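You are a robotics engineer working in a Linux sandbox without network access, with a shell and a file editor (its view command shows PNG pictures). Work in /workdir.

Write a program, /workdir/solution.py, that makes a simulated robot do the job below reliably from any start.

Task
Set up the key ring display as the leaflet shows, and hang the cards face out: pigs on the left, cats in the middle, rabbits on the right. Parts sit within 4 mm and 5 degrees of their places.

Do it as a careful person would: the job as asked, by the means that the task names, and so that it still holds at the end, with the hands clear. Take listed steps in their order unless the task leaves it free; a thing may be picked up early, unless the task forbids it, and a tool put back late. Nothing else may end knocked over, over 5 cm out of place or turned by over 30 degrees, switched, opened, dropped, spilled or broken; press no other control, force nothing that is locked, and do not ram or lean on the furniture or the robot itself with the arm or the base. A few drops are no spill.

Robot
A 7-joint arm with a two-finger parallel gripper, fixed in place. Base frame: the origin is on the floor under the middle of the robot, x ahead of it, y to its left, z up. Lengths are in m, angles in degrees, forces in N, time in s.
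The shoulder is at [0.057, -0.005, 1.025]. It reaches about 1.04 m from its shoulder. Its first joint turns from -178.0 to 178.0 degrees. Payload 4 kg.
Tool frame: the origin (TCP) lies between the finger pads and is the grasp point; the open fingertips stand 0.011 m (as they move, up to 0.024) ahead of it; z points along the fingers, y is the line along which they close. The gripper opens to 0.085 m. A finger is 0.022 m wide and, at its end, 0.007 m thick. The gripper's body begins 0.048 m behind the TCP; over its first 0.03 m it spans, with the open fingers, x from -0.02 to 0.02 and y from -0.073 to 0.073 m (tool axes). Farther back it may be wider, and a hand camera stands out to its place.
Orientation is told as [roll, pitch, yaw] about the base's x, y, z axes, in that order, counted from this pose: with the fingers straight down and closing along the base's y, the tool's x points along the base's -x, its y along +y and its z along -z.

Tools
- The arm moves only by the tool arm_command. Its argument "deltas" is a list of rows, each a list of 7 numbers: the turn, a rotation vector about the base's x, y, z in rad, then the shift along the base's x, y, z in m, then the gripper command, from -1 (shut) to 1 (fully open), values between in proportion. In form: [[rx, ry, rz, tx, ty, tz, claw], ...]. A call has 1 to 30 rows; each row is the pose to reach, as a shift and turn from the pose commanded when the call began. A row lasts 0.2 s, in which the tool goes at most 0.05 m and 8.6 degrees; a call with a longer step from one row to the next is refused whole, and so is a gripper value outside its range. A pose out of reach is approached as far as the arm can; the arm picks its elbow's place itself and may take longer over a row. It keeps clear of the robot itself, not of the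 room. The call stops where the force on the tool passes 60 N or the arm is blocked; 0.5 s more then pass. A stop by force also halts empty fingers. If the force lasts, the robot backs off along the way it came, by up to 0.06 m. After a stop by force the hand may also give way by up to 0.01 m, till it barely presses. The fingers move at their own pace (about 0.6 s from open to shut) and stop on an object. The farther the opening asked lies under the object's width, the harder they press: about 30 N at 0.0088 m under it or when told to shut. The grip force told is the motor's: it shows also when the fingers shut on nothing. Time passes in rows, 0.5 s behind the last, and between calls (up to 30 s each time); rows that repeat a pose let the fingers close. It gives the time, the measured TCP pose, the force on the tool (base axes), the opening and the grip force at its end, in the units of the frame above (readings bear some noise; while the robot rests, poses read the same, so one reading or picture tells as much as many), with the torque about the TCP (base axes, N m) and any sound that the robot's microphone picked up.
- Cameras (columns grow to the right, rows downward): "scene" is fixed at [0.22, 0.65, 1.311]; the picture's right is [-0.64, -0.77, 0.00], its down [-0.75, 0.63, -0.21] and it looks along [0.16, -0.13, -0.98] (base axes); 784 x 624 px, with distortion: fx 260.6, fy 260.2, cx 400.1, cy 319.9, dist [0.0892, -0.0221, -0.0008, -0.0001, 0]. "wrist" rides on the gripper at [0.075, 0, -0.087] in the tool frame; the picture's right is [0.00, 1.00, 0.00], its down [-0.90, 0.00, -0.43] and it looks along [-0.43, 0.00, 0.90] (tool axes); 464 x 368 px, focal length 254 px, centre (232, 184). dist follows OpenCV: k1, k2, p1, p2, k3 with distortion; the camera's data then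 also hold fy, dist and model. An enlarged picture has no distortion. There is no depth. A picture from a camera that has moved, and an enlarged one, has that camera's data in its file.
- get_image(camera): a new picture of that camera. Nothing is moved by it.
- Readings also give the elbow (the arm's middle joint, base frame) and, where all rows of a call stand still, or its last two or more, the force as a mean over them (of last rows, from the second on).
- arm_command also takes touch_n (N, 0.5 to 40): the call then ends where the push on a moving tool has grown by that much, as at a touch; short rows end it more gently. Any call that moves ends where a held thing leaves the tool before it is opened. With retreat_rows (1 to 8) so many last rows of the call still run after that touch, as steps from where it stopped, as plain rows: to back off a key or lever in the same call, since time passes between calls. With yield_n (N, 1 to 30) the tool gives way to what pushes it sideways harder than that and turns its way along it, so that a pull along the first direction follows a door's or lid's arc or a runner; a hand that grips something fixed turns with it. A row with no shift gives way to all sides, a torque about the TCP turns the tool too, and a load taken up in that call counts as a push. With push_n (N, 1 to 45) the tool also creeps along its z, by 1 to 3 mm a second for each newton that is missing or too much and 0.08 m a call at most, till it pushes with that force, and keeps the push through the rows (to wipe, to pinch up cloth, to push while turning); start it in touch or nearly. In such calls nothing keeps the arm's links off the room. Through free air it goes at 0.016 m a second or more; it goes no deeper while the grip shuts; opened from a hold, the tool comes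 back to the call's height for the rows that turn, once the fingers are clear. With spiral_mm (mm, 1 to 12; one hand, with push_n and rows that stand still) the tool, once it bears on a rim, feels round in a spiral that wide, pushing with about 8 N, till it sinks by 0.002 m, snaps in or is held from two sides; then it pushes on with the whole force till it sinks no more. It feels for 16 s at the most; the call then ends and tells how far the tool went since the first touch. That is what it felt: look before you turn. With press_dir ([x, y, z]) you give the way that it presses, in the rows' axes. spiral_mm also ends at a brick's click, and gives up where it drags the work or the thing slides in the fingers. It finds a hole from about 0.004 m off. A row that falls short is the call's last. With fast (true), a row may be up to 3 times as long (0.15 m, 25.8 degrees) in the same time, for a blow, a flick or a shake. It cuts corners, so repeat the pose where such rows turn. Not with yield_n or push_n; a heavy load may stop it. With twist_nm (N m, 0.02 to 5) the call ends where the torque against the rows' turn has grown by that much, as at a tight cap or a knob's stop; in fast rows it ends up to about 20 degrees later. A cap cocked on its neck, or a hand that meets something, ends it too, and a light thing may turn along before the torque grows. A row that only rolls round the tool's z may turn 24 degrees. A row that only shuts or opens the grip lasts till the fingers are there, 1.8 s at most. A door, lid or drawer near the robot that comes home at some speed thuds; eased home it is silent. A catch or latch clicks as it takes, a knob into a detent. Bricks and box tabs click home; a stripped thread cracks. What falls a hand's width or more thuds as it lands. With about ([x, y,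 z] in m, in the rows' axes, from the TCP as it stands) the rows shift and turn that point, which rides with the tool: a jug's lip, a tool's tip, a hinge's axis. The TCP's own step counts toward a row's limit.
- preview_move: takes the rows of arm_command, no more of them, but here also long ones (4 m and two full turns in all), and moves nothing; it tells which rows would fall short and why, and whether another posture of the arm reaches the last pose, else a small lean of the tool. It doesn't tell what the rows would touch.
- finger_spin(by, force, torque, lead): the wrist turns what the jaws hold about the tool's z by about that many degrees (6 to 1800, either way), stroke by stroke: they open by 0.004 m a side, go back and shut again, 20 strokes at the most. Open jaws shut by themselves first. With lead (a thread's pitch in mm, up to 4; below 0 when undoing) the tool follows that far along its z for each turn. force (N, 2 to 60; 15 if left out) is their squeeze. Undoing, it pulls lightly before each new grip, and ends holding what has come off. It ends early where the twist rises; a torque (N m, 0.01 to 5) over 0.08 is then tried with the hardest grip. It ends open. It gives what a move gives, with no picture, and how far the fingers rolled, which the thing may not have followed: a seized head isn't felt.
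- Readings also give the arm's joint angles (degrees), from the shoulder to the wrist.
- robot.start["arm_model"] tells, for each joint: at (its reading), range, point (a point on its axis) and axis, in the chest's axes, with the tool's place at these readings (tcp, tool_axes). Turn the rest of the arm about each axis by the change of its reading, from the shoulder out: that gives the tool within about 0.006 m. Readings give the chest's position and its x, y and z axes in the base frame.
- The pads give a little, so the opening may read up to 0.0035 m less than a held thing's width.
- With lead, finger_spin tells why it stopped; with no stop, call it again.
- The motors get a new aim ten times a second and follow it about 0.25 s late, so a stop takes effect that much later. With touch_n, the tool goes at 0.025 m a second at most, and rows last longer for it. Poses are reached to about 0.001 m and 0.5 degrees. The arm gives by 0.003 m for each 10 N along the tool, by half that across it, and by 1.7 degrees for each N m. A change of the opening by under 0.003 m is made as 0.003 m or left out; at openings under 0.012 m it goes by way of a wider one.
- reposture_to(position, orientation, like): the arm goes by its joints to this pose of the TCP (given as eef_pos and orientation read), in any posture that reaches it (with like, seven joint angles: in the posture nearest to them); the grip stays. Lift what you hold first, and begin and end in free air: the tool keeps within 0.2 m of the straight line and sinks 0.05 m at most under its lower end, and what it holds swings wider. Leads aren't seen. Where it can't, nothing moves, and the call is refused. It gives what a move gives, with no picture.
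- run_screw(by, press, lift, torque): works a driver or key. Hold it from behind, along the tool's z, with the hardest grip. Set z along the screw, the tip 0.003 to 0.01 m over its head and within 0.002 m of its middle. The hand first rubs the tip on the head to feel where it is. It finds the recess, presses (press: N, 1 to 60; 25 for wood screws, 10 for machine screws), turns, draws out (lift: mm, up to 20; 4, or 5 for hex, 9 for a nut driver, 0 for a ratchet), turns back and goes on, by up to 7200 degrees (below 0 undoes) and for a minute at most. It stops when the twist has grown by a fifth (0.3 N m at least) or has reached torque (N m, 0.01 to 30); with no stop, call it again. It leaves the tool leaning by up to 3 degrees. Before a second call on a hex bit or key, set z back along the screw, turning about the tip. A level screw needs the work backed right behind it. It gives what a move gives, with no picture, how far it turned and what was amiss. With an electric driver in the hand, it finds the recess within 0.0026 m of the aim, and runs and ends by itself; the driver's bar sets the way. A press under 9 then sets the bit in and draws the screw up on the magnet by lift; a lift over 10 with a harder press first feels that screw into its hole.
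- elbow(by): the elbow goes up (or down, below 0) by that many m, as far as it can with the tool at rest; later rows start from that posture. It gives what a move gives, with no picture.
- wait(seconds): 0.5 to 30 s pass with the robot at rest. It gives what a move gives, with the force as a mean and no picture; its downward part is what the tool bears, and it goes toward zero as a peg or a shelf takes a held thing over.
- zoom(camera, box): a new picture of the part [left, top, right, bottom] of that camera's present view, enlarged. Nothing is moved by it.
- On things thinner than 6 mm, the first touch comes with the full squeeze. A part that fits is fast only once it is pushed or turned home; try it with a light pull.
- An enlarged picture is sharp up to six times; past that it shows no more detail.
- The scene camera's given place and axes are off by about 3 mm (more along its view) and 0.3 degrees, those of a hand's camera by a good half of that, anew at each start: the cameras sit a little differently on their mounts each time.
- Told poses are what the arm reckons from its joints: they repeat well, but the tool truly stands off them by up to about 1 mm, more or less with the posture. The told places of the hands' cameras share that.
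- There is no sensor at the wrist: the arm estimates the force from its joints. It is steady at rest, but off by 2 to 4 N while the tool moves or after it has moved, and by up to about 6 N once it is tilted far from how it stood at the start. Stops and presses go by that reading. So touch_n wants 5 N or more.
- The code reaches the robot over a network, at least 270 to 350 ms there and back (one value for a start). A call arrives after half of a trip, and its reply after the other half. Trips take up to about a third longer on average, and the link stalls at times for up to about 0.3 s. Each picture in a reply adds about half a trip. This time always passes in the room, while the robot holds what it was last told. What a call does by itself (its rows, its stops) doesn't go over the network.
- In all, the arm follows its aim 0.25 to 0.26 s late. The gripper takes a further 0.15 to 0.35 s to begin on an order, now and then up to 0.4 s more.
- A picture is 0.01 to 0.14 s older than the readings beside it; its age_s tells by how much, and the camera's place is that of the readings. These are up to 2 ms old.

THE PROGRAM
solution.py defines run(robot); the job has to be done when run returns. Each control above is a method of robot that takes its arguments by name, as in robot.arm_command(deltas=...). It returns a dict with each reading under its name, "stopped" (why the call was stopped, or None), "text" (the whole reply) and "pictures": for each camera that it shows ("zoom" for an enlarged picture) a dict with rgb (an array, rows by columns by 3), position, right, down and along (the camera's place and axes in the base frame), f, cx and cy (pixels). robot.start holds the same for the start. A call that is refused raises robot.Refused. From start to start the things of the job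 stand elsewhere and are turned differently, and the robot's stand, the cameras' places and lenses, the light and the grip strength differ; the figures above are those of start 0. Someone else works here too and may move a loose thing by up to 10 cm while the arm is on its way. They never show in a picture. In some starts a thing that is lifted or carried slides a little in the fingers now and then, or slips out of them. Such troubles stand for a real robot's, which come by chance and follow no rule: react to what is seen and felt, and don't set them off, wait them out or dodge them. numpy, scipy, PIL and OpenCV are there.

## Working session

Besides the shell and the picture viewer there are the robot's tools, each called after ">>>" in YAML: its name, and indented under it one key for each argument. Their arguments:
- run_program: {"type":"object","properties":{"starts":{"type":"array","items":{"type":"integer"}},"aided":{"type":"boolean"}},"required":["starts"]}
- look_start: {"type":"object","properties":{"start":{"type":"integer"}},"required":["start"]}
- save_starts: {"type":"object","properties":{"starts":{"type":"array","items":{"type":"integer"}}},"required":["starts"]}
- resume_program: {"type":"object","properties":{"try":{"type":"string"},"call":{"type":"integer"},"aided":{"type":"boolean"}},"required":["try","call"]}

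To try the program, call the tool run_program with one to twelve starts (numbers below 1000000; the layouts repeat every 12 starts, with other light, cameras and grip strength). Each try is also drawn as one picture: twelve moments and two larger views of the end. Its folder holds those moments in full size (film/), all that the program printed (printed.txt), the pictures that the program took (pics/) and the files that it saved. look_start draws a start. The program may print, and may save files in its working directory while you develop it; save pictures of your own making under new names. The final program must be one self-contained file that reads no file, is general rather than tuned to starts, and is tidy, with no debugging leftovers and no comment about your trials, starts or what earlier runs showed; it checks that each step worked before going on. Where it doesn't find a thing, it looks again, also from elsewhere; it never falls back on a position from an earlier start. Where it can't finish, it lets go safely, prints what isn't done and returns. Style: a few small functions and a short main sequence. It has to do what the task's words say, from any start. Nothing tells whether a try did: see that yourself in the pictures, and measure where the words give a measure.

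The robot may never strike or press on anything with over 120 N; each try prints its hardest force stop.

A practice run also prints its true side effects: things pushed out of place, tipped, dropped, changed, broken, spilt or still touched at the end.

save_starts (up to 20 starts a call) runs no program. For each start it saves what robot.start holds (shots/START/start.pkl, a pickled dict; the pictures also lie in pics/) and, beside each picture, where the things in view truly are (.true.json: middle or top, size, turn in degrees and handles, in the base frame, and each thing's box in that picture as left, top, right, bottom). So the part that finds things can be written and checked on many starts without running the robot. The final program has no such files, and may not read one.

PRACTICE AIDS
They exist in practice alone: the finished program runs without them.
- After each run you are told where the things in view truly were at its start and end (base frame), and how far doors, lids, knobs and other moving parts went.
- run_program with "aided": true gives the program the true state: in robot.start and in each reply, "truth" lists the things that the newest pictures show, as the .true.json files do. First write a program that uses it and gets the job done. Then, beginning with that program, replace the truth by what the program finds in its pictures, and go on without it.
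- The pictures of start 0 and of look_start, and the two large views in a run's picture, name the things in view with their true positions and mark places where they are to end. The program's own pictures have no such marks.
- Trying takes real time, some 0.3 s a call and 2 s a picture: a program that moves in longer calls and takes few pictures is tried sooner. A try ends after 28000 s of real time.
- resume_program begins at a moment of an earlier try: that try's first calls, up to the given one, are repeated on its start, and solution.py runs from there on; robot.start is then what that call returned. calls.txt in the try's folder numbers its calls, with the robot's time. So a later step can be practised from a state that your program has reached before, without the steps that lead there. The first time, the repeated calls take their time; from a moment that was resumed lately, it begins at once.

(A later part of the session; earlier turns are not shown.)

```bash
cd /workdir; cat src/k_handle.py src/l_job.py
```

```text
# ---------------------------------------------------------------- handling

GOOD_ENOUGH = 5.0


class Handler:
    """Picks things up and puts them in their places."""

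    def __init__(self, eyes):
        self.eyes, self.arm, self.camera, self.bench = eyes, eyes.arm, eyes.camera, eyes.bench
        self.width, self.misses = OPEN, {}

    def plan_pick(self, things, goals):
        """The thing, grip and tool pose with which one of the things gets to a goal best, or None."""
        best = (np.inf, None)
        for with_rests in (False, True):
            for thing in things:
                costs, tools = grip_costs(self.bench, self.camera, thing, place_of(self.bench, thing), GRIPS[thing.kind], False)
                if np.isfinite(costs).any():
                    costs += stages(self.bench, self.camera, thing, goals, rests(self.bench, thing) if with_rests else [])[1]
                    k = costs.argmin()
                    best = min(best, (costs[k], (thing, GRIPS[thing.kind][k], tools[k])), key=lambda pair: pair[0])
            if best[0] < GOOD_ENOUGH:
                break
        return best[1]

    def plan_put(self, goals):
        """The best place to go on to with the held thing as it sits in the fingers, and the tool pose there."""
        thing, grip = self.arm.held, Grip(inv(self.arm.hold), self.width, 0)
        for with_rests in (False, True):
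            between = rests(self.bench, thing) if with_rests else []
            costs, tools = zip(*[grip_costs(self.bench, self.camera, thing, place, [grip], True) for place in goals + between])
            costs = np.ravel(costs) + np.minimum(stages(self.bench, self.camera, thing, goals, between)[0], 50)
            if costs.min() < GOOD_ENOUGH:
                break
        if np.isinf(costs.min()):
            raise Trouble(f"there is no place for the {thing.kind.shape.name} as it is held")
        return (goals + between)[costs.argmin()], tools[costs.argmin()][0]

    def pick(self, thing, grip, tool):
        """Take a thing and lift it out. Nothing is taken where a close look shows that the grip won't do."""
        arm, bench = self.arm, self.bench
        (back,), (lifted,) = hand_way(place_of(bench, thing), tool[None])
        arm.fingers(grip.width + PLAY)
        arm.travel(back[-1], bench.obstacles(), [tool, lifted[-1]])
        relative, views = inv(thing.pose) @ tool, []
        for mm in (3, 1):
            views.append(self.eyes.close_up(thing))
            moved, place = refit(thing, views, mm), place_of(bench, thing)
            if moved > 8 * MM or np.isinf(grip_costs(bench, self.camera, thing, place, [grip], False)[0][0]):
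                return
            tool = shift(-Z * min(self.misses.get(thing, 0), 3) * 0.6 * MM) @ thing.pose @ relative
            arm.go(tool @ at(z=-28))
        if not (arm.feel(tool, tool[:3, 2], 4 * MM) or apart(arm.tool, tool)[0] < 3 * MM) or not self.grasp(thing, grip):
            self.misses[thing] = self.misses.get(thing, 0) + 1
            self.withdraw()
            raise Trouble(f"the {thing.kind.shape.name} could not be taken")
        if arm.line(shift(place.out * (place.depth + 0.04)) @ arm.tool, 8 * MM):
            raise Trouble(f"the {thing.kind.shape.name} did not come out")
        self.eyes.check_hold()

    def grasp(self, thing, grip):
        """Close the fingers on a thing. Gives whether they hold it."""
        self.width = grip.width
        self.arm.fingers(grip.width - HANDLING[thing.kind].squeeze * MM)
        if -4 * MM < self.arm.width - grip.width < 2.5 * MM and self.arm.reply["gripper_force"] > 2:
            thing.pose, self.arm.gripped = self.arm.tool @ inv(grip.pose), self.arm.width
            self.arm.take(thing)
        return self.arm.held is thing

    def withdraw(self):
        """Let go, and draw the hand back."""
        self.arm.held = None
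        self.arm.fingers(self.width + PLAY)
        self.arm.line(self.arm.tool @ at(z=-70), 8 * MM)

    def tool_at(self, place, gap):
        """The tool pose with which the held thing is out of the mouth of a place by gap."""
        return shift((place.depth + gap) * place.out) @ place.turned_like(self.arm.held.pose) @ inv(self.arm.hold)

    def short_of(self, place):
        """How far the held thing still has to go into a place."""
        return (origin(self.arm.held.pose) - origin(place.pose)) @ place.out

    def lower(self, place, aside):
        """Bring the held thing into a place, feeling its way. Gives whether it got there."""
        legs = [(-5 * MM, MM), (4 * MM - place.depth, 5 * MM)] * (place.depth > 0.012)
        legs += [(-place.depth - HANDLING[place.kind].press * MM, MM)]
        all(self.arm.feel(shift(aside) @ self.tool_at(place, gap), -place.out, 1.2 * pace) for gap, pace in legs)
        return self.short_of(place) < min(0.45 * place.depth or 1, 5 * MM)

    def push(self, place):
        """Push the held peg into its hole, with a light grip that lets it turn into line. The display gives way before
        the arm feels it, so the camera tells how far the peg is in. Gives whether it got there."""
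        arm, firm = self.arm, self.arm.asked
        arm.fingers(self.width - 2.2 * MM)
        for goal, worst in np.array([(6, 9.5), (-4, 7), (-4, 3.5), (-3, 3.5)]) * MM:
            arm.line(shift((goal - self.short_of(place)) * place.out) @ arm.tool, 1.2 * MM, touch_n=12)
            self.eyes.follow_mouths(place)
            if not 0.5 * MM < self.short_of(place) < worst:
                break
        if self.short_of(place) < 3.5 * MM:
            return True
        arm.fingers(firm)
        return False

    def insert(self, place, miss):
        """Try to bring the held thing into a place, aiming so far to the side that the camera judges worst."""
        aside = miss * unit(np.cross(self.arm.tool[:3, 1], place.out) + 0.25 * rng.normal(size=3))
        aside -= (aside @ place.out) * place.out
        self.arm.go(shift(aside) @ self.tool_at(place, 9 * MM))
        self.eyes.check_hold()
        self.arm.go(shift(aside) @ self.tool_at(place, 4 * MM))
        return self.push(place) if place.kind is PEG and place.out[2] < 0.9 else self.lower(place, aside)

    def put(self, place, tool):
        """Set the held thing into a place. It stays in the hand where it has slid so that the way has to be planned anew."""
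        arm, thing = self.arm, self.arm.held
        (back,), (lifted,) = hand_way(place, tool[None])
        arm.travel(lifted[-1], self.eyes.obstacles(), [tool, back[-1]])
        if self.eyes.check_hold() > 4 * MM:
            return
        for miss in np.array([0, 1.3, -1.3, 0.3, 2.6, -2.6]) * MM:
            self.eyes.check_mouths(place)
            if self.insert(place, miss):
                break
            arm.line(shift((place.depth + 0.04 - self.short_of(place)) * place.out) @ arm.tool, 5 * MM)
        else:
            raise Trouble(f"the {thing.kind.shape.name} did not go in")
        self.withdraw()
        thing.pose = place.turned_like(thing.pose)
        refit(thing, [self.eyes.close_up(thing)], 3)
        if not place.has(thing):
            raise Trouble(f"the {thing.kind.shape.name} does not sit right")

    def bring(self, things, goals):
        """Take one of the things to one of the goals, by way of rests if need be. Gives the thing, or None if none
        can be gripped."""
        arm = self.arm
        if arm.held and arm.held not in things:
            self.park(arm.held)
        for _ in range(10):
            if arm.held:
                things, (place, tool) = [arm.held], self.plan_put(goals)
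                self.put(place, tool)
                if place in goals and not arm.held:
                    return things[0]
            else:
                if things[0].kind is HEADER:
                    self.eyes.inspect(things[0])
                plan = self.plan_pick(things, goals)
                if not plan:
                    return None
                self.pick(*plan)
        raise Trouble(f"the {things[0].kind.shape.name} does not get to its place")

    def park(self, thing, shunned=NO_BOXES):
        """Put a thing out of the way. Gives whether that could be done."""
        places = rests(self.bench, thing, shunned)
        return bool(places and self.bring([thing], places))

    def loose(self, kinds=GRIPS):
        return [thing for thing in self.bench.things if thing.kind in kinds and thing not in self.bench.placed.values()]

    def free(self, things):
        """Move away a loose neighbour that keeps the hand from these things."""
        middles = np.array([origin(thing.pose) for thing in things])
        zones = shift(middles) @ box(160, 160, 400)
        others = [other for other in self.loose() if other not in things and clearance(other.boxes[None], zones)[0] < 0]
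        others.sort(key=lambda other: clearance(other.boxes[None], all_boxes(things), 0.1)[0])
        if not any(self.park(other, zones) for other in others):
            raise Trouble(f"the {things[0].kind.shape.name} can't be reached")

    def carry_out(self, step):
        """Do one step of the leaflet."""
        for _ in range(4):
            things = self.loose([step.kind])
            if not things:
                raise Trouble(f"a {step.kind.shape.name} is not to be seen")
            done = self.bring(things, [located(self.bench, step)])
            if done:
                self.bench.placed[step] = done
                return
            self.free(things)
        raise Trouble(f"the {step.kind.shape.name} can't be reached")


# ---------------------------------------------------------------- setting the plinth

WALL = 29.3 * MM
WALL_GRIPS = products(at(np.array([-110, 110]), 42.8), facing(-Z, X), HALF_TURNS[::3], shift(-Z * fingertip(WALL)))


def plinth_goal(bench):
    """Between the holders, facing the robot, where the hand gets at the display from the front and from above."""
    return bench.frame @ at(0, origin(inv(bench.frame) @ shift(SHOULDER))[1] / MM + 545, 15)


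def drag_ways(bench, count=300):
    """Ways to slide the plinth to its goal, the best first: four poses each, and the loose things that are in the way."""
    plinth = bench.one(PLINTH)
    start = level(plinth.pose)
    whole = step_between(start, plinth_goal(bench)) * [0, 0, 1, 1, 1, 0]
    knots = whole * np.sort(np.append(rng.uniform(0, 1, (count, 2)), [[0, 1]] * count, 1))[..., None]
    knots[:, 1:3] += rng.normal(size=(count, 2, 6)) * rng.uniform(0, 1, (count, 1, 1)) * [0, 0, 0.5, 0.06, 0.08, 0]
    ways = nudged(start, np.linspace(knots[:, :-1], knots[:, 1:], 20, axis=2).reshape(count, -1, 6))
    bodies, others = ways @ PLINTH.shape.boxes[0], [thing for thing in bench.things if thing is not plinth]
    room = np.array([clearance(bodies, thing.boxes) for thing in others]).T
    hit = room < np.array([min(0.012, clearance(bodies[:1, :1], thing.boxes)[0] - MM) for thing in others])
    cost = np.abs(np.diff(knots, axis=1)).sum(1) @ [0, 0, 0.3, 1, 1, 0] + 8 * (0.03 - np.maximum(room, 0.012)).sum(1)
    cost += hit @ [1 if thing.kind in GRIPS else 100 for thing in others]
    overhang = np.abs(origin(inv(bench.frame) @ ways)[..., 1])
    cost += 100 * (overhang.max(1) > np.maximum(overhang[:, 0] + MM, 0.14))
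    return [(nudged(start, knots[k]), list(itertools.compress(others, hit[k]))) for k in np.argsort(cost) if cost[k] < 100]


def drag_plan(bench):
    """The best way for the plinth that the arm can follow: its poses, the grip, and what has to be cleared away first."""
    for knots, in_the_way in drag_ways(bench)[:40]:
        way = np.concatenate([knots[:1]] + [straight(A, B, 8 * MM, 3) for A, B in zip(knots, knots[1:])])
        tools = way[None, ::3] @ WALL_GRIPS[:, None]
        room = clearance((tools[:, :, None] @ hand_boxes(WALL + 0.012)).reshape(len(tools), -1, 4, 4),
                         bench.boxes(bench.one(PLINTH), *in_the_way))
        cost = efforts(tools)[1].min(1) + np.where(room > 4 * MM, 30 * (0.03 - room), np.inf)
        if cost.min() < 3:
            return way, WALL_GRIPS[cost.argmin()], in_the_way
    raise Trouble("there is no way for the plinth")


def drag(hands, way, grip):
    """Slide the plinth along a way by the back wall of one of its sockets."""
    arm, eyes, plinth = hands.arm, hands.eyes, hands.bench.one(PLINTH)
    arm.fingers(WALL + 0.012)
    arm.travel(way[0] @ grip @ at(z=-70), eyes.obstacles(), way[::6] @ grip)
    refit(plinth, [eyes.close_up(plinth)], 3)
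    if apart(plinth.pose, way[0])[0] > 8 * MM:
        return
    tools = level(plinth.pose) @ inv(way[0]) @ way @ grip
    arm.go(tools[0] @ at(z=-25))
    hands.width = WALL + 5 * MM
    if arm.feel(tools[0], -Z, 4 * MM) and hands.grasp(plinth, Grip(grip, WALL, 0)):
        arm.follow(tools[1:], touch_n=20)
    hands.withdraw()
    eyes.inspect(plinth, 8)


def set_plinth(hands):
    """Slide the bare plinth to where the display is to stand."""
    bench = hands.bench
    if hands.arm.held:
        hands.park(hands.arm.held)
    for _ in range(8):
        distance, angle = apart(level(bench.one(PLINTH).pose), plinth_goal(bench))
        if distance < 0.012 and angle < 4:
            return
        way, grip, in_the_way = drag_plan(bench)
        zone = np.concatenate([way[::4] @ box(310, 145, 60), [way[-1] @ box(330, (-150, 80), 60)]])
        if not in_the_way:
            drag(hands, way, grip)
        elif not any(hands.park(thing, zone) for thing in in_the_way):
            raise Trouble("the plinth's way can't be cleared")
    raise Trouble("the plinth does not get to its place")


# ---------------------------------------------------------------- the job

def back_off(hands):
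    """After a trouble: forget what has been lost, and take the hand into free air."""
    hands.bench.things = [thing for thing in hands.bench.things if not thing.lost]
    arm, obstacles = hands.arm, hands.eyes.obstacles()
    ways = unit(np.array([Z, -arm.tool[:3, 2], Z - arm.tool[:3, 2], *(rng.normal(size=(30, 3)) + Z)]))
    tools = shift(ways[:, None] * np.array([[0.01], [0.03], [0.06]])) @ arm.tool
    room = clearance(tools.reshape(-1, 1, 4, 4) @ arm.boxes(), obstacles).reshape(len(ways), -1)
    if clearance(arm.tool @ arm.boxes()[None], obstacles)[0] < 0.015:
        arm.line(tools[room.sum(1).argmax(), -1], 4 * MM, touch_n=15)


def undone(bench):
    return [step for step in STEPS if step not in bench.placed]


def run(robot):
    hands = Handler(Lookout(Arm(robot)))
    for _ in range(25):
        try:
            hands.eyes.look_over()
            if not undone(hands.bench):
                print("The display is set up.")
                return
            if len(hands.bench.placed) == 1:
                set_plinth(hands)
            for step in undone(hands.bench):
                hands.carry_out(step)
        except Trouble as trouble:
            print("Trouble:", trouble)
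            back_off(hands)
    print("Not done:", ", ".join(step.kind.shape.name for step in undone(hands.bench)))
```

```bash
cd /workdir; cat src/j_look.py; cat src/b_kinematics.py
```

```text
# ---------------------------------------------------------------- looking

UNKNOWN = np.array([box(1000, 500, (0, 110)), box(1300, (200, 450), (0, 280))])
DISPLAY_FRONT = products(at(x=np.arange(-120, 121, 60)), at(z=np.arange(0, 241, 60)), at(y=-50))


def surface_of(thing, most=60):
    """Some points on a thing, and the normals times areas that go with them."""
    spots = thing.kind.shape.spots
    spots = spots[rng.permutation(len(spots))[:most]]
    return apply(thing.pose, spots[:, 0]), spots[:, 1] @ thing.pose[:3, :3].T


def legibility(header, view):
    """How much the view looks like the text "little charms", upright on the front of a header at this pose."""
    x, z = np.meshgrid(np.arange(-80, 80.1, 1), np.arange(-20, 20.1, 1))
    points = np.stack([x, np.full(x.shape, -7.5), z], -1).reshape(-1, 3) * MM
    seen = view.sees(HEADER.shape, header, points).reshape(x.shape)
    letters, ascenders, gap = np.abs(z) < 6, np.abs(z - 10.5) < 2, (np.abs(z) < 6) & (np.abs(x + 16) < 4)
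    if seen[letters].mean() < 0.4 or unit(origin(header) - view.eye) @ header[:3, 1] < 0.25:
        return 0
    light = view.features[2].take(view.project(header[None], points)[1][0]).reshape(x.shape)
    ink = seen & (light > np.percentile(light[seen], 35) + 0.25)

    def inked(zone):
        return ink[zone].sum() / max(seen[zone].sum(), 1)

    upright = 2 * (inked(ascenders) - inked(ascenders[::-1, ::-1])) - inked(gap) + inked(gap[::-1, ::-1])
    return inked(letters) + upright - 3 * max(inked(z > 15), inked(z < -15)) - 0.05


class Lookout:
    """Keeps what is known of the bench up to date, with the hand's camera."""

    def __init__(self, arm):
        self.arm, self.camera, self.surveys = arm, HandCamera(arm), 0
        self.bench = Bench(board_frame(arm.robot.start["pictures"]["scene"]))

    def obstacles(self):
        return self.bench.obstacles(self.arm.held)

    def close_up(self, thing, points=None):
        return self.camera.close_up(thing.corners if points is None else points, self.bench.boxes(thing, part="screens"))

    def best_views(self, tools, points, areas, least_room):
        """Those of these tool poses from which a surface shows, the best first."""
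        arm, screens = self.arm, self.bench.boxes(self.arm.held, part="screens")
        (joints, effort), obstacles = efforts(tools[:, None]), np.concatenate([self.obstacles(), STAND])
        worth = -0.1 * effort.min(1) - 0.3 * apart(tools, arm.tool)[0] - 0.001 * apart(tools, arm.tool)[1]
        bodies = np.concatenate([tools[:, None] @ arm.boxes(), arm_boxes(joints[np.arange(len(tools)), effort.argmin(1)])], 1)
        possible = np.isfinite(worth) & (clearance(bodies, obstacles) >= least_room)
        sight = np.array([self.camera.sight(tool, points, areas, np.concatenate([screens, tool @ arm.screens()]))
                          for tool in tools[possible]])
        order = np.argsort(-worth[possible] - sight / sight.max(initial=0.01))
        return tools[possible][order[sight[order] > 0.03]]

    def visit(self, points, areas, count=400):
        """Go to where a surface shows well. Gives whether there is such a place."""
        ways = unit(unit(rng.normal(size=(count, 3)) * [1, 1, 0]) - Z * np.tan(rng.uniform(0.5, 1.5, (count, 1))))
        distances = np.maximum(1.3 * np.ptp(points, axis=0).max(), 0.17) + rng.uniform(0, 0.12, (count, 1))
        tools = self.camera.aimed(points.mean(0), ways, distances, rng.normal(size=(count, 3)))
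        return any(self.arm.reach(tool, self.obstacles()) for tool in self.best_views(tools, points, areas, 0.03)[:5])

    def inspect(self, thing, mm=3):
        """Look closely at a thing from where it shows well."""
        if thing.kind is HEADER:
            return self.read(thing, mm)
        self.visit(*surface_of(thing))
        return self.update(thing, [self.close_up(thing)], mm)

    def read(self, header, mm):
        """Look at the faces of the header till its text shows, to tell which way it stands."""
        views, moved = [], 0
        for face in sorted(header.pose @ HALF_TURNS[::3], key=lambda T: T[:3, 1] @ (SHOULDER - origin(T))):
            points = origin(face @ products(at(x=np.arange(-100, 101, 25)), at(y=-7.5, z=np.array([-6, 12]))))
            if self.visit(points, np.tile(-face[:3, 1], (len(points), 1))):
                views.append(self.close_up(header))
                moved += refit(header, views, mm)
                scores = [sum(legibility(T, view) for view in views) for T in header.pose @ HALF_TURNS]
                header.pose = header.pose @ HALF_TURNS[np.argmax(scores)]
                if max(scores) > 0.3:
                    break
        return moved

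    def check_hold(self):
        """See how the held thing sits in the fingers. Gives how far that has changed."""
        arm, thing = self.arm, self.arm.held
        wobble = HANDLING[thing.kind].wobble
        spreads = [np.append(np.radians([wobble, angle, wobble]), np.array([mm, 0.4, mm]) * MM)
                   for angle, mm in ((0.4, 1), (2, 4), (10, 10))]
        moved = track(thing, [self.close_up(thing)], spreads, arm.tool[:3, :3])
        arm.take(thing)
        return moved

    def peek(self, holder, point, out, count=300):
        """Shift the hand till it has a good view of a mouth, and take that view."""
        across = facing(out, X + 0.3 * Y + 0.1 * Z, origin(holder.pose @ shift(point)))
        ring = origin(across @ SPINS[::2] @ at(x=13, z=1))
        steps = rng.normal(size=(count, 6)) * rng.uniform(0, 1, (count, 1)) * np.repeat([0.25, 0.06], 3)
        tools = nudged(self.arm.tool, steps)
        ways = nudged(self.arm.tool, steps[:, None] * np.array([[0.25], [0.5], [0.75]]))
        room = clearance((ways[:, :, None] @ self.arm.boxes()).reshape(count, -1, 4, 4), self.obstacles())
        for tool in self.best_views(tools[room > 8 * MM], ring, np.tile(out, (len(ring), 1)), 8 * MM)[:1]:
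            self.arm.go(tool)
        return self.close_up(holder, apply(across, CORNERS * [0.04, 0.04, 0]))

    def check_mouths(self, place):
        """Look at the mouths of a place from two sides, and move the place to where they are."""
        start = self.arm.tool
        for holder, point in place.mouths:
            views = [self.close_up(holder), self.peek(holder, point, place.out)]
            self.arm.go(start)
            self.update(holder, views, 1.5)
        if place.drawn:
            place.pose = located(self.bench, place.drawn).pose

    def follow_mouths(self, place):
        """See from here whether the holder of a place has given way, and move the place along."""
        for holder, _ in place.mouths:
            self.update(holder, [self.close_up(holder)], 3)
        place.pose = located(self.bench, place.drawn).pose

    def update(self, thing, views, mm):
        """Refit a thing. Where it is a broad part of the display, the other parts go along."""
        before, moved = thing.pose, refit(thing, views, mm)
        if thing.kind in (PLINTH, PANEL) and thing in self.bench.placed.values():
            for other in set(self.bench.placed.values()) - {thing}:
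                other.pose = level(thing.pose) @ inv(level(before)) @ other.pose
        return moved

    def stations(self, middle):
        """Tool poses from which a part of the bench shows, ever farther from the plainest."""
        spread = np.linspace(0.5 * min(self.surveys, 1), 1.5, 40)
        a, b, up, yaw, tilt = rng.normal(size=(5, 40)) * np.array([[40], [50], [15], [25], [8]]) * spread
        eyes = self.bench.frame @ at(middle + a, b - 110, 480 + up) @ turn(Z, 90 + yaw) @ turn(Y, tilt - 30) @ turn(X, 180)
        tools = eyes @ shift(-origin(self.camera.lens))
        return tools[efforts(tools[:, None])[1].min(1) < 2]

    def survey(self):
        """Take pictures of the whole bench, and of the display from its front."""
        arm, bench, pictures = self.arm, self.bench, []
        for middle in (380, 80, -250):
            if any(arm.reach(tool, np.concatenate([self.obstacles(), bench.frame @ UNKNOWN])) for tool in self.stations(middle)[:8]):
                pictures.append(self.camera.wide_picture())
        if not pictures:
            raise Trouble("the arm found no way to look at the bench")
        if self.camera.white is None:
            self.camera.calibrate(white_of([picture["rgb"] for picture in pictures]))
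        if len(bench.placed) > 3:
            front = bench.placed[STEPS[0]].pose @ DISPLAY_FRONT
            if self.visit(origin(front), -front[:, :3, 1]):
                pictures.append(self.camera.wide_picture())
        self.surveys += 1
        return [self.camera.view(picture, arm.screens()) for picture in pictures]

    def confirm(self, thing, views):
        """Whether a known loose thing is still about where it was, as far as the views can tell."""
        for view in views:
            view.screen(self.bench.boxes(thing, self.arm.held, part="screens"))
        before = thing.pose
        try:
            if agreement(thing.kind, before, views)[2] > 0.02 and refit(thing, views, 2) < 3 * MM:
                thing.pose = before
        except Trouble:
            return False
        return True

    def still_there(self, step, views):
        """Whether the part of a step is still in the display; if the views leave a doubt, it gets a closer look."""
        part = self.bench.placed[step]
        if any(earlier is step for later in self.bench.placed for earlier, _ in later.mouths):
            return True
        self.bench.things.remove(part)
        copy = Thing(part.kind, part.pose)
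        there = self.confirm(copy, views)
        if not there or apart(copy.pose, part.pose)[0] > 5 * MM or agreement(part.kind, part.pose, views)[2] < 0.02:
            try:
                copy.pose = part.pose
                there = self.inspect(copy) < 0.03 and apart(copy.pose, part.pose)[0] < 0.012
            except Trouble:
                there = False
        self.bench.things += [part] * bool(there)
        return there

    def check_display(self, views):
        """Find the display again, and strike off the parts that have left it."""
        placed = self.bench.placed
        self.inspect(placed[STEPS[0]], 6)
        for step in reversed(STEPS[1:]):
            if step in placed and not self.still_there(step, views):
                del placed[step]

    def take_stock(self, views):
        """Keep the things that are still there, and find the others: first where they belong, then anywhere."""
        bench = self.bench
        sure = [self.arm.held, *bench.placed.values()]
        known, bench.things = [thing for thing in bench.things if thing in sure or self.confirm(thing, views)], []
        for view in views:
            view.screen(NO_BOXES)
        for thing in known:
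            bench.add(thing, [] if thing is self.arm.held else views)
        for kind in PACKING:
            bench.find(kind, bench.homes(kind), views, leeway(0.1, 1, 4, 2))
        bench.frame = frame_through([bench.one(kind).pose for kind in PACKING])
        for kind in (HEADER, PANEL, POST, PEG, *CARDS, FINIAL):
            bench.find(kind, bench.homes(kind), views, leeway(2 if kind in CARDS else 1, 1, 2, 1))
        for kind in bench.missing():
            if len(bench.placed) > 0 and kind in GRIPS:
                bench.find(kind, np.array([place.pose for place in places_for(bench, kind, STEPS)]), views, slack(kind, 3))
            for _ in range(kind.count + 1):
                found = bench.search(kind, views) if kind in bench.missing() else None
                if found is not None:
                    bench.add(Thing(kind, settled(kind, found)), views)

    def look_over(self):
        """Find all things on the bench, from more places if need be, and see which steps are done."""
        bench = self.bench
        for attempt in range(3):
            views = self.survey()
            if len(bench.placed) == 1:
                bench.placed.clear()
            if bench.placed and not attempt:
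                self.check_display(views)
            self.take_stock(views)
            if not bench.missing():
                break
        bench.placed[STEPS[0]] = bench.one(PLINTH)
        for step in STEPS[1:]:
            for thing in bench.all(step.kind):
                if thing not in (self.arm.held, *bench.placed.values()) and located(bench, step).has(thing):
                    bench.placed.setdefault(step, thing)


# ---------------------------------------------------------------- the arm's shape

SHOULDER = np.array([0.06, 0.0, 1.025])
UPPER_ARM, FOREARM, HAND = 0.4208, 0.3143, 0.3095
JOINT_LIMITS = np.array([172, 122, 100, 142, 170, 114, 168.0])
OPEN = 0.085


def fingertip(width):
    """How far the fingertips stand ahead of the TCP at this opening."""
    return np.interp(width, [0, 0.02, 0.035, 0.046, 0.06, 0.072, OPEN], [24.1, 23.8, 22.6, 21.2, 18.5, 15.3, 11]) * MM


def hand_boxes(width):
    """The two pads, the backs of the fingers, then the rest of the hand up to the wrist, in the tool frame."""
    w, tip = width / 2 / MM, fingertip(width) / MM
    return np.array([box(22, (s * w, s * (w + 7.5)), (tip - 38, tip)) for s in (-1, 1)]
                    + [box(14, (s * w, s * (w + 13.5)), (tip - 38, tip - 7)) for s in (-1, 1)]
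                    + [box(28, 2 * w + 34, (tip - 46, tip - 38)), box(39, 2 * w + 70, (tip - 60, tip - 45)),
                       box(39, 124 + 0.6 * w, (-100, tip - 60)), box(76, 84, (-200, -100)),
                       box((-53, -30), 30, (-122, -84)), box((40, 97), 28, (-125, -83)),
                       box((33, 79), 92, (-170, -134)), box(88, 88, (-355, -200))])


def hand_screens(width):
    """The parts of the hand that hide things from its camera."""
    w, tip = width / 2 / MM, fingertip(width) / MM
    knuckles = [box(39, (s * (0.8 * w + 2), s * (w + 35)), (-60, tip - 38)) for s in (-1, 1)]
    return np.concatenate([hand_boxes(width)[:4], knuckles, [box(39, 124, (-100, -53))]])


def links(joints):
    """Poses of the upper arm, the forearm and the tool for joint angles."""
    q = np.moveaxis(np.asarray(joints, float), -1, 0)
    upper = shift(SHOULDER) @ turn(Z, q[0]) @ turn(Y, q[1]) @ at(y=-11.8)
    fore = upper @ shift(Z * UPPER_ARM) @ turn(Z, -q[2]) @ turn(Y, q[3]) @ at(y=12.8)
    tool = fore @ shift(Z * FOREARM) @ turn(Z, -q[4]) @ turn(Y, q[5]) @ turn(Z, 180 - q[6]) @ shift(Z * HAND)
    return upper, fore, tool


def arm_boxes(joints):
    upper, fore, _ = links(joints)
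    return np.stack([upper @ box(90, 110, (100, 460)), fore @ box(84, 96, (-40, 340))], -3)


def postures(tools, swivels=np.arange(-75.0, 76, 15)):
    """For each tool pose: joint angles for several places of the elbow, and how strained each is (inf: no reach)."""
    to_wrist = (origin(tools) - HAND * tools[:, :3, 2] - SHOULDER)[:, None]
    far = norm(to_wrist, axis=-1, keepdims=True)
    line = to_wrist / far
    foot = (UPPER_ARM ** 2 - FOREARM ** 2 + far ** 2) / (2 * far)
    up, swivel = unit(Z - line * line[..., 2:]), np.radians(swivels)[:, None]
    radius = np.sqrt(np.maximum(UPPER_ARM ** 2 - foot ** 2, 0))
    elbow = unit(foot * line + radius * (np.cos(swivel) * up + np.sin(swivel) * np.cross(line, up)))
    side = np.where((elbow[..., :2] * line[..., :2]).sum(-1) < 0, -1, 1)
    q1, q2 = heading(elbow * side[..., None]), side * np.degrees(np.arccos(elbow[..., 2]))
    upper = (turn(Z, q1) @ turn(Y, q2))[..., :3, :3]
    fore = (unit(to_wrist - UPPER_ARM * elbow)[..., None, :] @ upper)[..., 0, :]
    q3, q4 = -heading(fore), np.degrees(np.arccos(np.clip(fore[..., 2], -1, 1)))
    wrist = np.swapaxes(upper @ (turn(Z, -q3) @ turn(Y, q4))[..., :3, :3], -1, -2) @ tools[:, None, :3, :3]
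    q5, q6 = -heading(wrist[..., 2]), np.degrees(np.arccos(np.clip(wrist[..., 2, 2], -1, 1)))
    q = np.stack([q1, q2, q3, q4, q5, q6, heading(wrist[..., 2, :])], -1)
    q = (np.concatenate([q, q * [1, 1, 1, 1, 1, -1, 1] + [0, 0, 0, 0, 180, 0, 180]], 1) + 180) % 360 - 180
    spare = JOINT_LIMITS - np.abs(q)
    strain = np.abs(q) @ [0, 0, 0.006, 0, 0.003, 0, 0.001] + 0.04 * np.maximum(15 - spare, 0).sum(-1)
    strain += np.maximum(far[..., 0] - 0.70, 0) / 0.02
    return q, np.where((spare > 0).all(-1) & (far[..., 0] < 0.731), strain, np.inf)


def efforts(ways):
    """For ways made of tool poses: the postures at their starts, and the cost of going the way from each."""
    joints, strain = postures(ways.reshape(-1, 4, 4))
    joints, strain = joints.reshape(*ways.shape[:2], -1, 7), strain.reshape(*ways.shape[:2], -1)
    jumps = np.abs(np.diff(joints, axis=1)).max((1, 3), initial=0)
    return joints[:, 0], strain.max(1) + 0.02 * np.maximum(jumps - 45, 0)


def reaching(tool, joints):
    """The joint angles near the given ones that reach this pose exactly."""
    for _ in range(3):
        tools = links(joints + np.eye(8, 7, -1))[2]
        slopes = step_between(tools[0], tools[1:]).T
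        joints = joints + np.linalg.lstsq(slopes, step_between(tools[0], tool), rcond=0.01)[0]
    return joints
```

```bash
cd /workdir; cat src/i_plan.py; cat src/e_kit.py
```

```text
# ---------------------------------------------------------------- places

@dataclass(eq=False)
class Place:
    """A pose for a part: the way out of it, how deep the part is in, and the mouths (holder, point) it goes into.
    As drawn, it is told in the axes of its base, and a holder is the place of an earlier part."""
    kind: Kind
    pose: np.ndarray
    out: np.ndarray = field(default_factory=Z.copy)
    depth: float = 0.0
    mouths: list = field(default_factory=list)
    base: Kind = PLINTH
    drawn: "Place" = None
    risk: float = 0.0

    def points(self):
        return np.array([origin(holder.pose @ shift(point)) for holder, point in self.mouths])

    def way(self, *gaps):
        """Poses of the part when it is out of the mouth by these gaps."""
        return shift((self.depth + np.array(gaps))[:, None] * self.out) @ self.pose

    def turned_like(self, T):
        """Of the poses that are the same as this one, the nearest to T."""
        poses = self.pose @ self.kind.same
        return poses[apart(poses, T)[1].argmin()]

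    def has(self, thing, distance=5 * MM, angle=9):
        off = apart(self.turned_like(thing.pose), thing.pose)
        return thing.kind is self.kind and off[0] < distance and off[1] < angle + (7.5 if len(self.kind.same) > 1 else 0)


def leaflet_steps():
    """The parts' places on the plinth in the leaflet's order; a mouth names the step that set its holder."""
    steps = [Place(PLINTH, EYE)]
    posts = [Place(POST, at(s * 110, 12.5, 102) @ turn(Z, 90 + 90 * s), Z, 24 * MM, [(steps[0], (s * 110, 12.5, 15))])
             for s in (-1, 1)]
    grooves = [(post, (s * 103, 12.5, 213)) for s, post in zip((-1, 1), posts)]
    panels = [Place(PANEL, at(0, 12.5, foot + 42), Z, (213 - foot) * MM, grooves) for foot in (15, 99)]
    steps += [*posts, *panels, Place(HEADER, at(0, 12.5, 209), Z, 30 * MM, grooves)]
    steps += [Place(FINIAL, at(s * 114.5, 12.5, 225.8), Z, 8.2 * MM, [(post, (s * 114.5, 12.5, 213))])
              for s, post in zip((-1, 1), posts)]
    for panel, height in zip(panels, (85, 169)):
        holes = at(np.array(COLUMNS), 5, height) @ turn(X, 78)
        pegs = [Place(PEG, hole @ at(z=13), hole[:3, 2], 12 * MM, [(panel, origin(hole) / MM)]) for hole in holes]
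        steps += pegs + [Place(kind, shift(origin(hole @ at(z=18.7))) @ turn(X, 4.3) @ at(z=-26.3), peg.out, 20.5 * MM,
                               [(peg, origin(hole @ at(z=38)) / MM)]) for kind, peg, hole in zip(CARDS, pegs, holes)]
    return steps


def slots(kind):
    """The places for a kind of part in its holder."""
    holder, poses, depth = SLOTS[kind]
    top = origin(holder.shape.boxes[0])[2] * 2
    return [Place(kind, T, Z, depth * MM, [(Place(holder, EYE), (origin(T) * [1, 1, 0] + top * Z) / MM)], holder, risk=0.3)
            for T in poses]


STEPS = leaflet_steps()
STORES = [place for kind in SLOTS for place in slots(kind)]


def located(bench, drawn):
    """A drawn place as its base now stands, moved to where its mouths have been seen."""
    base = level(bench.one(drawn.base).pose)
    place = Place(drawn.kind, base @ drawn.pose, base[:3, :3] @ drawn.out, drawn.depth, drawn=drawn, risk=drawn.risk)
    holders = [bench.placed.get(earlier) if earlier.mouths else bench.one(earlier.kind) for earlier, _ in drawn.mouths]
    if holders and None not in holders:
        points = np.array([point for _, point in drawn.mouths]) * MM
        place.mouths = [(holder, origin(inv(earlier.pose) @ shift(point)))
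                        for holder, (earlier, _), point in zip(holders, drawn.mouths, points)]
        seen, points = place.points(), apply(base, points)
        twist = turn(Z, heading(seen[-1] - seen[0]) - heading(points[-1] - points[0]))
        place.pose = shift(seen.mean(0)) @ twist @ shift(-points.mean(0)) @ place.pose
    return place


def places_for(bench, kind, drawn):
    return [located(bench, place) for place in drawn if place.kind is kind and bench.all(place.base)]


def place_of(bench, thing):
    """Where a thing is, and how it comes out of there."""
    for place in places_for(bench, thing.kind, STEPS[1:] + STORES):
        sunk = (origin(thing.pose) - origin(place.pose)) @ place.out
        if -0.01 < sunk < place.depth and any(Place(thing.kind, shift(sunk * place.out) @ place.pose @ T).has(thing, 0.008, 15)
                                              for T in thing.kind.alike):
            upright = thing.pose[:3, 2] * np.sign(thing.pose[2, 2])
            return Place(thing.kind, thing.pose, upright if place.out[2] > 0.9 else place.out, place.depth - sunk, place.mouths)
    return Place(thing.kind, thing.pose)


def rests(bench, thing, shunned=NO_BOXES):
    """Free places where a thing can be put down for a while: in its holder, or on the board."""
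    kind, others = thing.kind, np.concatenate([bench.boxes(thing), shunned])
    places = [place for place in places_for(bench, kind, STORES)
              if clearance(place.pose @ kind.shape.boxes[None],
                           np.concatenate([bench.boxes(thing, place.mouths[0][0]), shunned]))[0] > 4 * MM]
    spots = bench.frame @ products(at(x=np.arange(-400, 401, 25)), at(y=np.arange(-130, 131, 26)))
    for (lie, risk), yaw in itertools.product(RESTING[kind], range(0, 360, 90 if len(kind.same) == 1 else 360)):
        lie = turn(Z, yaw) @ lie
        poses = spots @ shift(-Z * lowest(kind.shape, lie)) @ lie
        poses = poses[within(bench.frame @ box(870, 320, 2000), apply(poses @ kind.shape.boxes[0], CORNERS)).all(1)]
        room = clearance(poses[:, None] @ kind.shape.boxes, others, 0.06)
        worth = room - 0.1 * np.abs(norm((origin(poses) - SHOULDER)[:, :2], axis=1) - 0.5)
        places += [Place(kind, poses[k], risk=risk) for k in np.argsort(-worth)[:1] if room[k] > 0.012]
    return places


# ---------------------------------------------------------------- grips

PLAY = 7 * MM
REGRIP = 1.0


@dataclass(eq=False)
class Grip:
    """A tool pose in a part's axes, the part's width between the fingers, and how poor a hold that is."""
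    pose: np.ndarray
    width: float
    flaw: float


def grips(kind, width, closing, pinches, bite, flaw=0.0, lever=0.0, step=15, past=None):
    """Grips across a part from all round the closing axis, with the fingertips bite mm past each pinch point, or
    with their leading corner past mm behind the part's xz plane. A pinch far off the middle is poorer by lever."""
    across = facing(np.roll(closing, 1), np.roll(closing, 2)) @ HALF_TURNS[[0] if len(kind.same) > 1 else [0, 3]]
    found = []
    for pinch, way in itertools.product(pinches, products(turn(closing, np.arange(0.0, 360, step)), across)):
        T = at(*pinch) @ way @ shift(Z * (bite * MM - fingertip(width * MM)))
        if past is not None:
            T = at(y=np.sign(way[1, 2] + 1e-6) * (past - 11 * abs(way[1, 0]))) @ T
        found.append(T)
    room = clearance(np.array(found)[:, None] @ hand_boxes(width * MM)[4:], kind.shape.boxes)
    return [Grip(T, width * MM, flaw + lever * norm(origin(T @ shift(Z * 0.012)))) for T, free in zip(found, room) if free > 0]


def along(axis, values, base=(0, 0, 0)):
    return [np.array(base) + axis * value for value in values]


def card_grips(kind):
    return (grips(kind, 46, X, along(Z, (-22, -8, 6, 20)), 0, 0.8, 5, past=1.4)
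            + grips(kind, 46, X, along(Z, (-22, -8, 6, 20)), 0, 0.3, 5, past=4.5)
            + grips(kind, 46, X, along(Z, (-20, -5, 10, 22)), 0, 0.0, 5, past=8)
            + grips(kind, 76, Z, along(X, (-8, 8)), 0, 2.0, past=1.4) + grips(kind, 76, Z, along(X, (-8, 8)), 0, 1.5, past=5)
            + grips(kind, 2.3, Y, along(X, (-12, 0, 12), 28 * Z), 4, 1.0, step=30))


GRIPS = {
    POST: grips(POST, 30, Y, along(Z, (0, 25, 50, 75, 95)), 8, 0, 12) + grips(POST, 30, X, along(Z, (0, 50, 95)), 8, 1, 12),
    PANEL: grips(PANEL, 15, Y, along(X, range(-60, 61, 15), 28 * Z), 6, 0, 12, step=10),
    HEADER: (grips(HEADER, 15, Y, [(x, 0, z) for x in range(-75, 76, 25) for z in (-12, 12)], 6, 0, 12)
             + grips(HEADER, 52, Z, along(X, range(-90, 91, 30)), 0, 0.5, 12, past=6)
             + grips(HEADER, 52, Z, along(X, range(-60, 61, 30)), 0, 1.5, 12, past=2.5)),
    FINIAL: grips(FINIAL, 21.2, Y, [(0, 0, 0)], 6) + grips(FINIAL, 21.2, Y, [(0, 0, 3)], 6.5, 0.4),
    PEG: grips(PEG, 8, Y, along(Z, [17]), 1) + grips(PEG, 8, Y, along(Z, (0, 13)), 4, 3),
    **{kind: card_grips(kind) for kind in CARDS}}
# How a part may be put down on the board, and how risky that is.
RESTING = {POST: [(turn(Y, -90), 0), (EYE, 0.3)], PANEL: [(EYE, 1)], FINIAL: [(EYE, 3)], PEG: [],
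           HEADER: [(EYE, 0.3), (turn(Y, 90), 1), (turn(Y, -90), 1)], **{kind: [(lie, 0) for lie in FLAT] for kind in CARDS}}


@dataclass
class Handling:
    """How many mm under its width a thing is gripped and past its seat it is pressed, and by how many degrees it
    may sit askew between the pads."""
    squeeze: float = 9
    press: float = 3
    wobble: float = 0.3


HANDLING = {PLINTH: Handling(), POST: Handling(), PANEL: Handling(), HEADER: Handling(), FINIAL: Handling(6, 2.5, 3),
            PEG: Handling(9, 3, 1), **{kind: Handling(5, 0.3, 3) for kind in CARDS}}


def hand_way(place, tools):
    """For tool poses at a place: those with the empty hand drawn back, and those with the part lifted out."""
    back = tools[:, None] @ at(z=np.array([0, -12, -35, -70]))
    return back, place.way(0.01, 0.04) @ inv(place.pose) @ tools[:, None]


def grip_costs(bench, camera, thing, place, choices, placing):
    """For each grip: the cost of using it at a place (inf: not possible) and the tool pose that does it best.
    At the end of the reach a board may be taken with a lean of the hand, which it follows as the fingers close."""
    leans = np.array([0.0, -8, 8] if place.kind in (PANEL, HEADER) and not placing else [0.0])
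    leaning = at(z=10) @ turn(X, leans) @ at(z=-10)
    tools = np.concatenate([products(place.pose, place.kind.same, grip.pose, leaning) for grip in choices])
    widths, cost = np.repeat([[grip.width, grip.flaw / 2] for grip in choices], len(tools) // len(choices), 0).T
    cost += np.resize((10 if place.mouths else 2) * (leans != 0), len(cost))
    wrists = origin(tools) - HAND * tools[:, :3, 2]
    cost[(norm(wrists - SHOULDER, axis=1) > 0.731) | (tools[:, 2, 2] > 0.1)] = np.inf
    ground, others = np.concatenate([bench.ground(), STAND]), bench.boxes(thing)
    for width in np.unique(widths):
        these = np.flatnonzero((widths == width) & np.isfinite(cost))
        back, lifted = hand_way(place, tools[these])
        for poses, opening, boxes, least in ((back[:, :1], width, ground, -1.2 * MM), (back, width + PLAY, others, 0.8 * MM),
                                             (lifted, width, others, 2 * MM), (back[:, :1], width + PLAY, ground, -1.2 * MM)):
            left = np.isfinite(cost[these])
            bodies = poses[left][:, :, None] @ hand_boxes(opening)
            room = clearance(bodies.reshape(-1, poses.shape[1] * bodies.shape[2], 4, 4), boxes, 6 * MM)
            cost[these[left]] += np.where(room < least, np.inf, (6 * MM - room) * (30 if boxes is ground else 150))
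    these = np.flatnonzero(np.isfinite(cost))
    if len(these):
        joints, effort = efforts(np.concatenate([way[:, ::-1][:, [0, -1]] for way in hand_way(place, tools[these])], 1))
        arm_room = clearance(arm_boxes(joints[np.arange(len(these)), effort.argmin(1)]), np.concatenate([ground, others]))
        cost[these] += effort.min(1) + np.where(arm_room < 0.012, np.inf, 0)
    if placing and place.mouths:
        for k in np.flatnonzero(np.isfinite(cost)):
            cost[k] += blindness(camera, place, tools[k], widths[k])
    cost, tools = cost.reshape(len(choices), -1), tools.reshape(len(choices), -1, 4, 4)
    return cost.min(1), tools[np.arange(len(choices)), cost.argmin(1)]


def blindness(camera, place, tool, width):
    """How poorly the camera will see the mouths of a place, and the end of the part that goes in."""
    mouths = place.points()
    lifted = place.way(0.015)[0] @ inv(place.pose) @ tool
    eye, ends = origin(lifted @ camera.lens), mouths + 0.015 * place.out
    slant = np.degrees(np.arccos(unit(eye - mouths) @ place.out))
    outside = (np.abs(camera.pixels(lifted, mouths) - camera.size / 2) > camera.size / 2 - 15).any(1)
    covered = hidden(eye, ends, lifted @ hand_screens(width))
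    return (2 * outside + covered + 0.04 * np.maximum(np.abs(slant - 45) - 15, 0)).mean()


def stages(bench, camera, thing, goals, between):
    """The cost of going on from each place (the goals first), and of going on with each grip."""
    costs = np.array([grip_costs(bench, camera, thing, place, GRIPS[thing.kind], True)[0] for place in goals + between])
    risks = np.array([place.risk for place in goals + between])
    further = risks + np.repeat([0, np.inf], [len(goals), len(between)])
    for _ in range(3):
        onward = (costs + further[:, None]).min(0)
        further[len(goals):] = (risks + REGRIP + (costs + onward).min(1))[len(goals):]
    return further, (costs + further[:, None]).min(0)


# ---------------------------------------------------------------- the kit
# Each part has the axes it will have in the display: x to the right, y to the back, z up.

FRONT = turn(X, 90)
HALF_TURNS = np.array([EYE, turn(X, 180), turn(Y, 180), turn(Z, 180)])
SPINS = turn(Z, np.arange(0.0, 360, 15))
COLUMNS = (-62, 0, 62)


@dataclass(eq=False)
class Kind:
    """A kind of thing: its shape and colour, how many there are, how it can lie, and which turns leave it the same."""
    shape: Shape
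    colour: str
    count: int
    lies: list
    alike: np.ndarray = field(default_factory=lambda: EYE[None])
    same: np.ndarray = field(default_factory=lambda: EYE[None])
    least: tuple = (0.45, 0.45, 0.01)


@dataclass(eq=False)
class Thing:
    kind: Kind
    pose: np.ndarray
    lost: bool = False

    @property
    def boxes(self):
        return self.pose @ self.kind.shape.boxes

    @property
    def corners(self):
        return apply(self.boxes, CORNERS).reshape(-1, 3)

    @property
    def screens(self):
        return self.pose @ self.kind.shape.screens


def plinth():
    shape = Shape("plinth", 12).block(box(280, 114.6, 30), "red wood")
    for x in (-110, 110):
        shape.mark(at(x, 12.5, 15), 30.9, 30.9, weight=4)
    return shape.mark(at(y=-57.5) @ FRONT, 152, 20, "grey")


def post():
    shape = Shape("post", 9).block(box(29.8, 29.8, (-109, 111)), "red wood", 2).solid(box(26, 26, (-111, -109)))
    shape.line([(14.9, 7.9, 111), (14.9, 7.9, -87), (14.9, -7.9, -87), (14.9, -7.9, 111)], X)
    shape.line([(14.9, 7.9, -87), (14.9, -7.9, -87)], X, weight=5)
    shape.line([(14.9, 7.9, 111), (6.2, 7.9, 111), (6.2, -7.9, 111), (14.9, -7.9, 111)], Z, weight=3)
    return shape.mark(at(-4.5, 0, 111), 8.7, 8.7, round=True, weight=3)


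def panel():
    shape = Shape("panel", 10).block(box(206, 15, 84), "pale wood", 3)
    for x in COLUMNS:
        shape.mark(at(x, -7.5, 28) @ FRONT, 8.7, 8.9, "dark", round=True, weight=3)
    return shape


def header():
    return Shape("header", 9).block(box(206, 15, 52), "green", 3)


def finial():
    egg = [(10.6 * np.sin(a), -14.2 * np.cos(a)) for a in np.radians(np.arange(20, 181, 16))]
    shape = Shape("finial", 3).turned([(0, -21), (4, -21), (4, -13)], "").bare(box(50, 50, 50))
    shape.turned(egg, "white", rounded=True).screened(box(13, 13, 17))
    return shape.solid(box(19, 19, (-13, 14)), box(7.6, 7.6, (-21, -13)), screen=False)


def peg():
    profile = [(0, -25), (2.7, -25), (3.94, -23), (3.94, 23), (2.7, 25), (0, 25)]
    return Shape("peg", 4).turned(profile, "dark wood").bare(box(9, 9, (24, 26))).solid(box(7.6, 7.6, 50), screen=False).screened(box(6, 6, 48))


def card(colour):
    shape = Shape(colour + " card", 4).block(box(46, 2.3, 76), colour).solid(box(20, (-13, -1), (-22, -2)))
    shape.mark(at(0, -1.15, -4.5) @ FRONT, 41, 41, "grey").bare(box(26, 9, (-25, 2)))
    for side in (FRONT, inv(FRONT)):
        shape.mark(at(z=26.3) @ side @ at(z=1.15), 12, 12, "-" + colour, round=True, weight=3)
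    return shape


def holder(name, size, places, opening, round=False):
    """A block of the kit, with its origin under its middle and slots or holes in its top."""
    shape = Shape(name, 11).block(box(*size[:2], (0, size[2])), "pale wood")
    shape.colours[shape.spots[:, 1, 2] > 0] = "bright wood"
    for x, y in places:
        shape.mark(at(x, y, size[2]), *opening, round=round)
    return Kind(shape, "bright wood", 1, [EYE], least=(0.4, 0.05, 0.05))


def leaflet():
    sheet = Shape("leaflet", 20).block(box(420, (0, 3), (0, 297)), "white")
    return joined((sheet, turn(X, -30))).solid(box(420, (60, 150), (0, 90)), screen=False)


FLAT = [turn(X, 90), turn(X, -90)]
PLINTH = Kind(plinth(), "red wood", 1, [EYE], HALF_TURNS[::3], least=(0.55, 0.3, 0.01))
POST = Kind(post(), "red wood", 2, [turn(Y, -90), EYE], products(HALF_TURNS[:2], SPINS[::6]), least=(0.55, 0.3, 0.01))
PANEL = Kind(panel(), "pale wood", 2, [EYE, *FLAT], HALF_TURNS, least=(0.45, 0.35, 0.01))
HEADER = Kind(header(), "green", 1, [EYE, turn(Y, 90), *FLAT], HALF_TURNS, least=(0.35, 0.5, 0.01))
FINIAL = Kind(finial(), "white", 2, [EYE, turn(X, 84)], same=SPINS)
PEG = Kind(peg(), "dark wood", 6, [FRONT], same=products(HALF_TURNS[:2], SPINS), least=(0.6, 0.15, 0.01))
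CARDS = [Kind(card(colour), colour, 2, FLAT * 2 + list(turn(X, np.array([30.0, 60, 120, -30, -60, -120]))), HALF_TURNS)
         for colour in ("pink", "yellow", "blue")]

RACK_SLOTS = [(0, y) for y in (-55, 0, 55)]
CARD_SLOTS = list(itertools.product((-80, 0, 80), (-35, 35)))
PEG_HOLES = list(itertools.product((-82.5, -27.5, 27.5, 82.5), (-27.5, 27.5)))
RACK = holder("rack", (230, 150, 20), RACK_SLOTS, (209, 18))
CARD_BLOCK = holder("card block", (230, 110, 18), CARD_SLOTS, (48, 3.4))
PEG_BLOCK = holder("peg block", (210, 100, 20), PEG_HOLES, (9, 9), round=True)
LEAFLET = Kind(leaflet(), "white", 1, [EYE], least=(0.4, 0.35, 0.01))

KINDS = [RACK, CARD_BLOCK, PEG_BLOCK, LEAFLET, PLINTH, HEADER, *CARDS, FINIAL, PANEL, POST, PEG]

# How the kit is packed on its board, and where in each holder the parts stand.
PACKING = {RACK: at(-295.6, 73.5), CARD_BLOCK: at(295, 75.7), PEG_BLOCK: at(290.3, -89)}
BENCH_HEIGHT = 0.75
BOARD, TABLE = box(880, 330, (-9, 0)), box(1400, (-230, 700), (-300, -9))
SLOTS = {**{kind: (RACK, products(at(*np.transpose(RACK_SLOTS), height), HALF_TURNS[::3]), 14)
            for kind, height in ((PANEL, 48), (HEADER, 32))},
         PEG: (PEG_BLOCK, at(*np.transpose(PEG_HOLES), 31), 14), FINIAL: (PEG_BLOCK, at(*np.transpose(PEG_HOLES), 32.8), 8.2),
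         **{kind: (CARD_BLOCK, products(at(*np.transpose(CARD_SLOTS), 43), HALF_TURNS[::3]), 13) for kind in CARDS}}
LAID_OUT = {**PACKING, POST: at(-290, np.array([-62, -127]), 15) @ turn(Y, -90),
            LEAFLET: products(at(x=np.arange(-400, 401, 20)), at(y=np.arange(190, 331, 14), z=-9), turn(Z, np.arange(-15.0, 16, 5)))}
```

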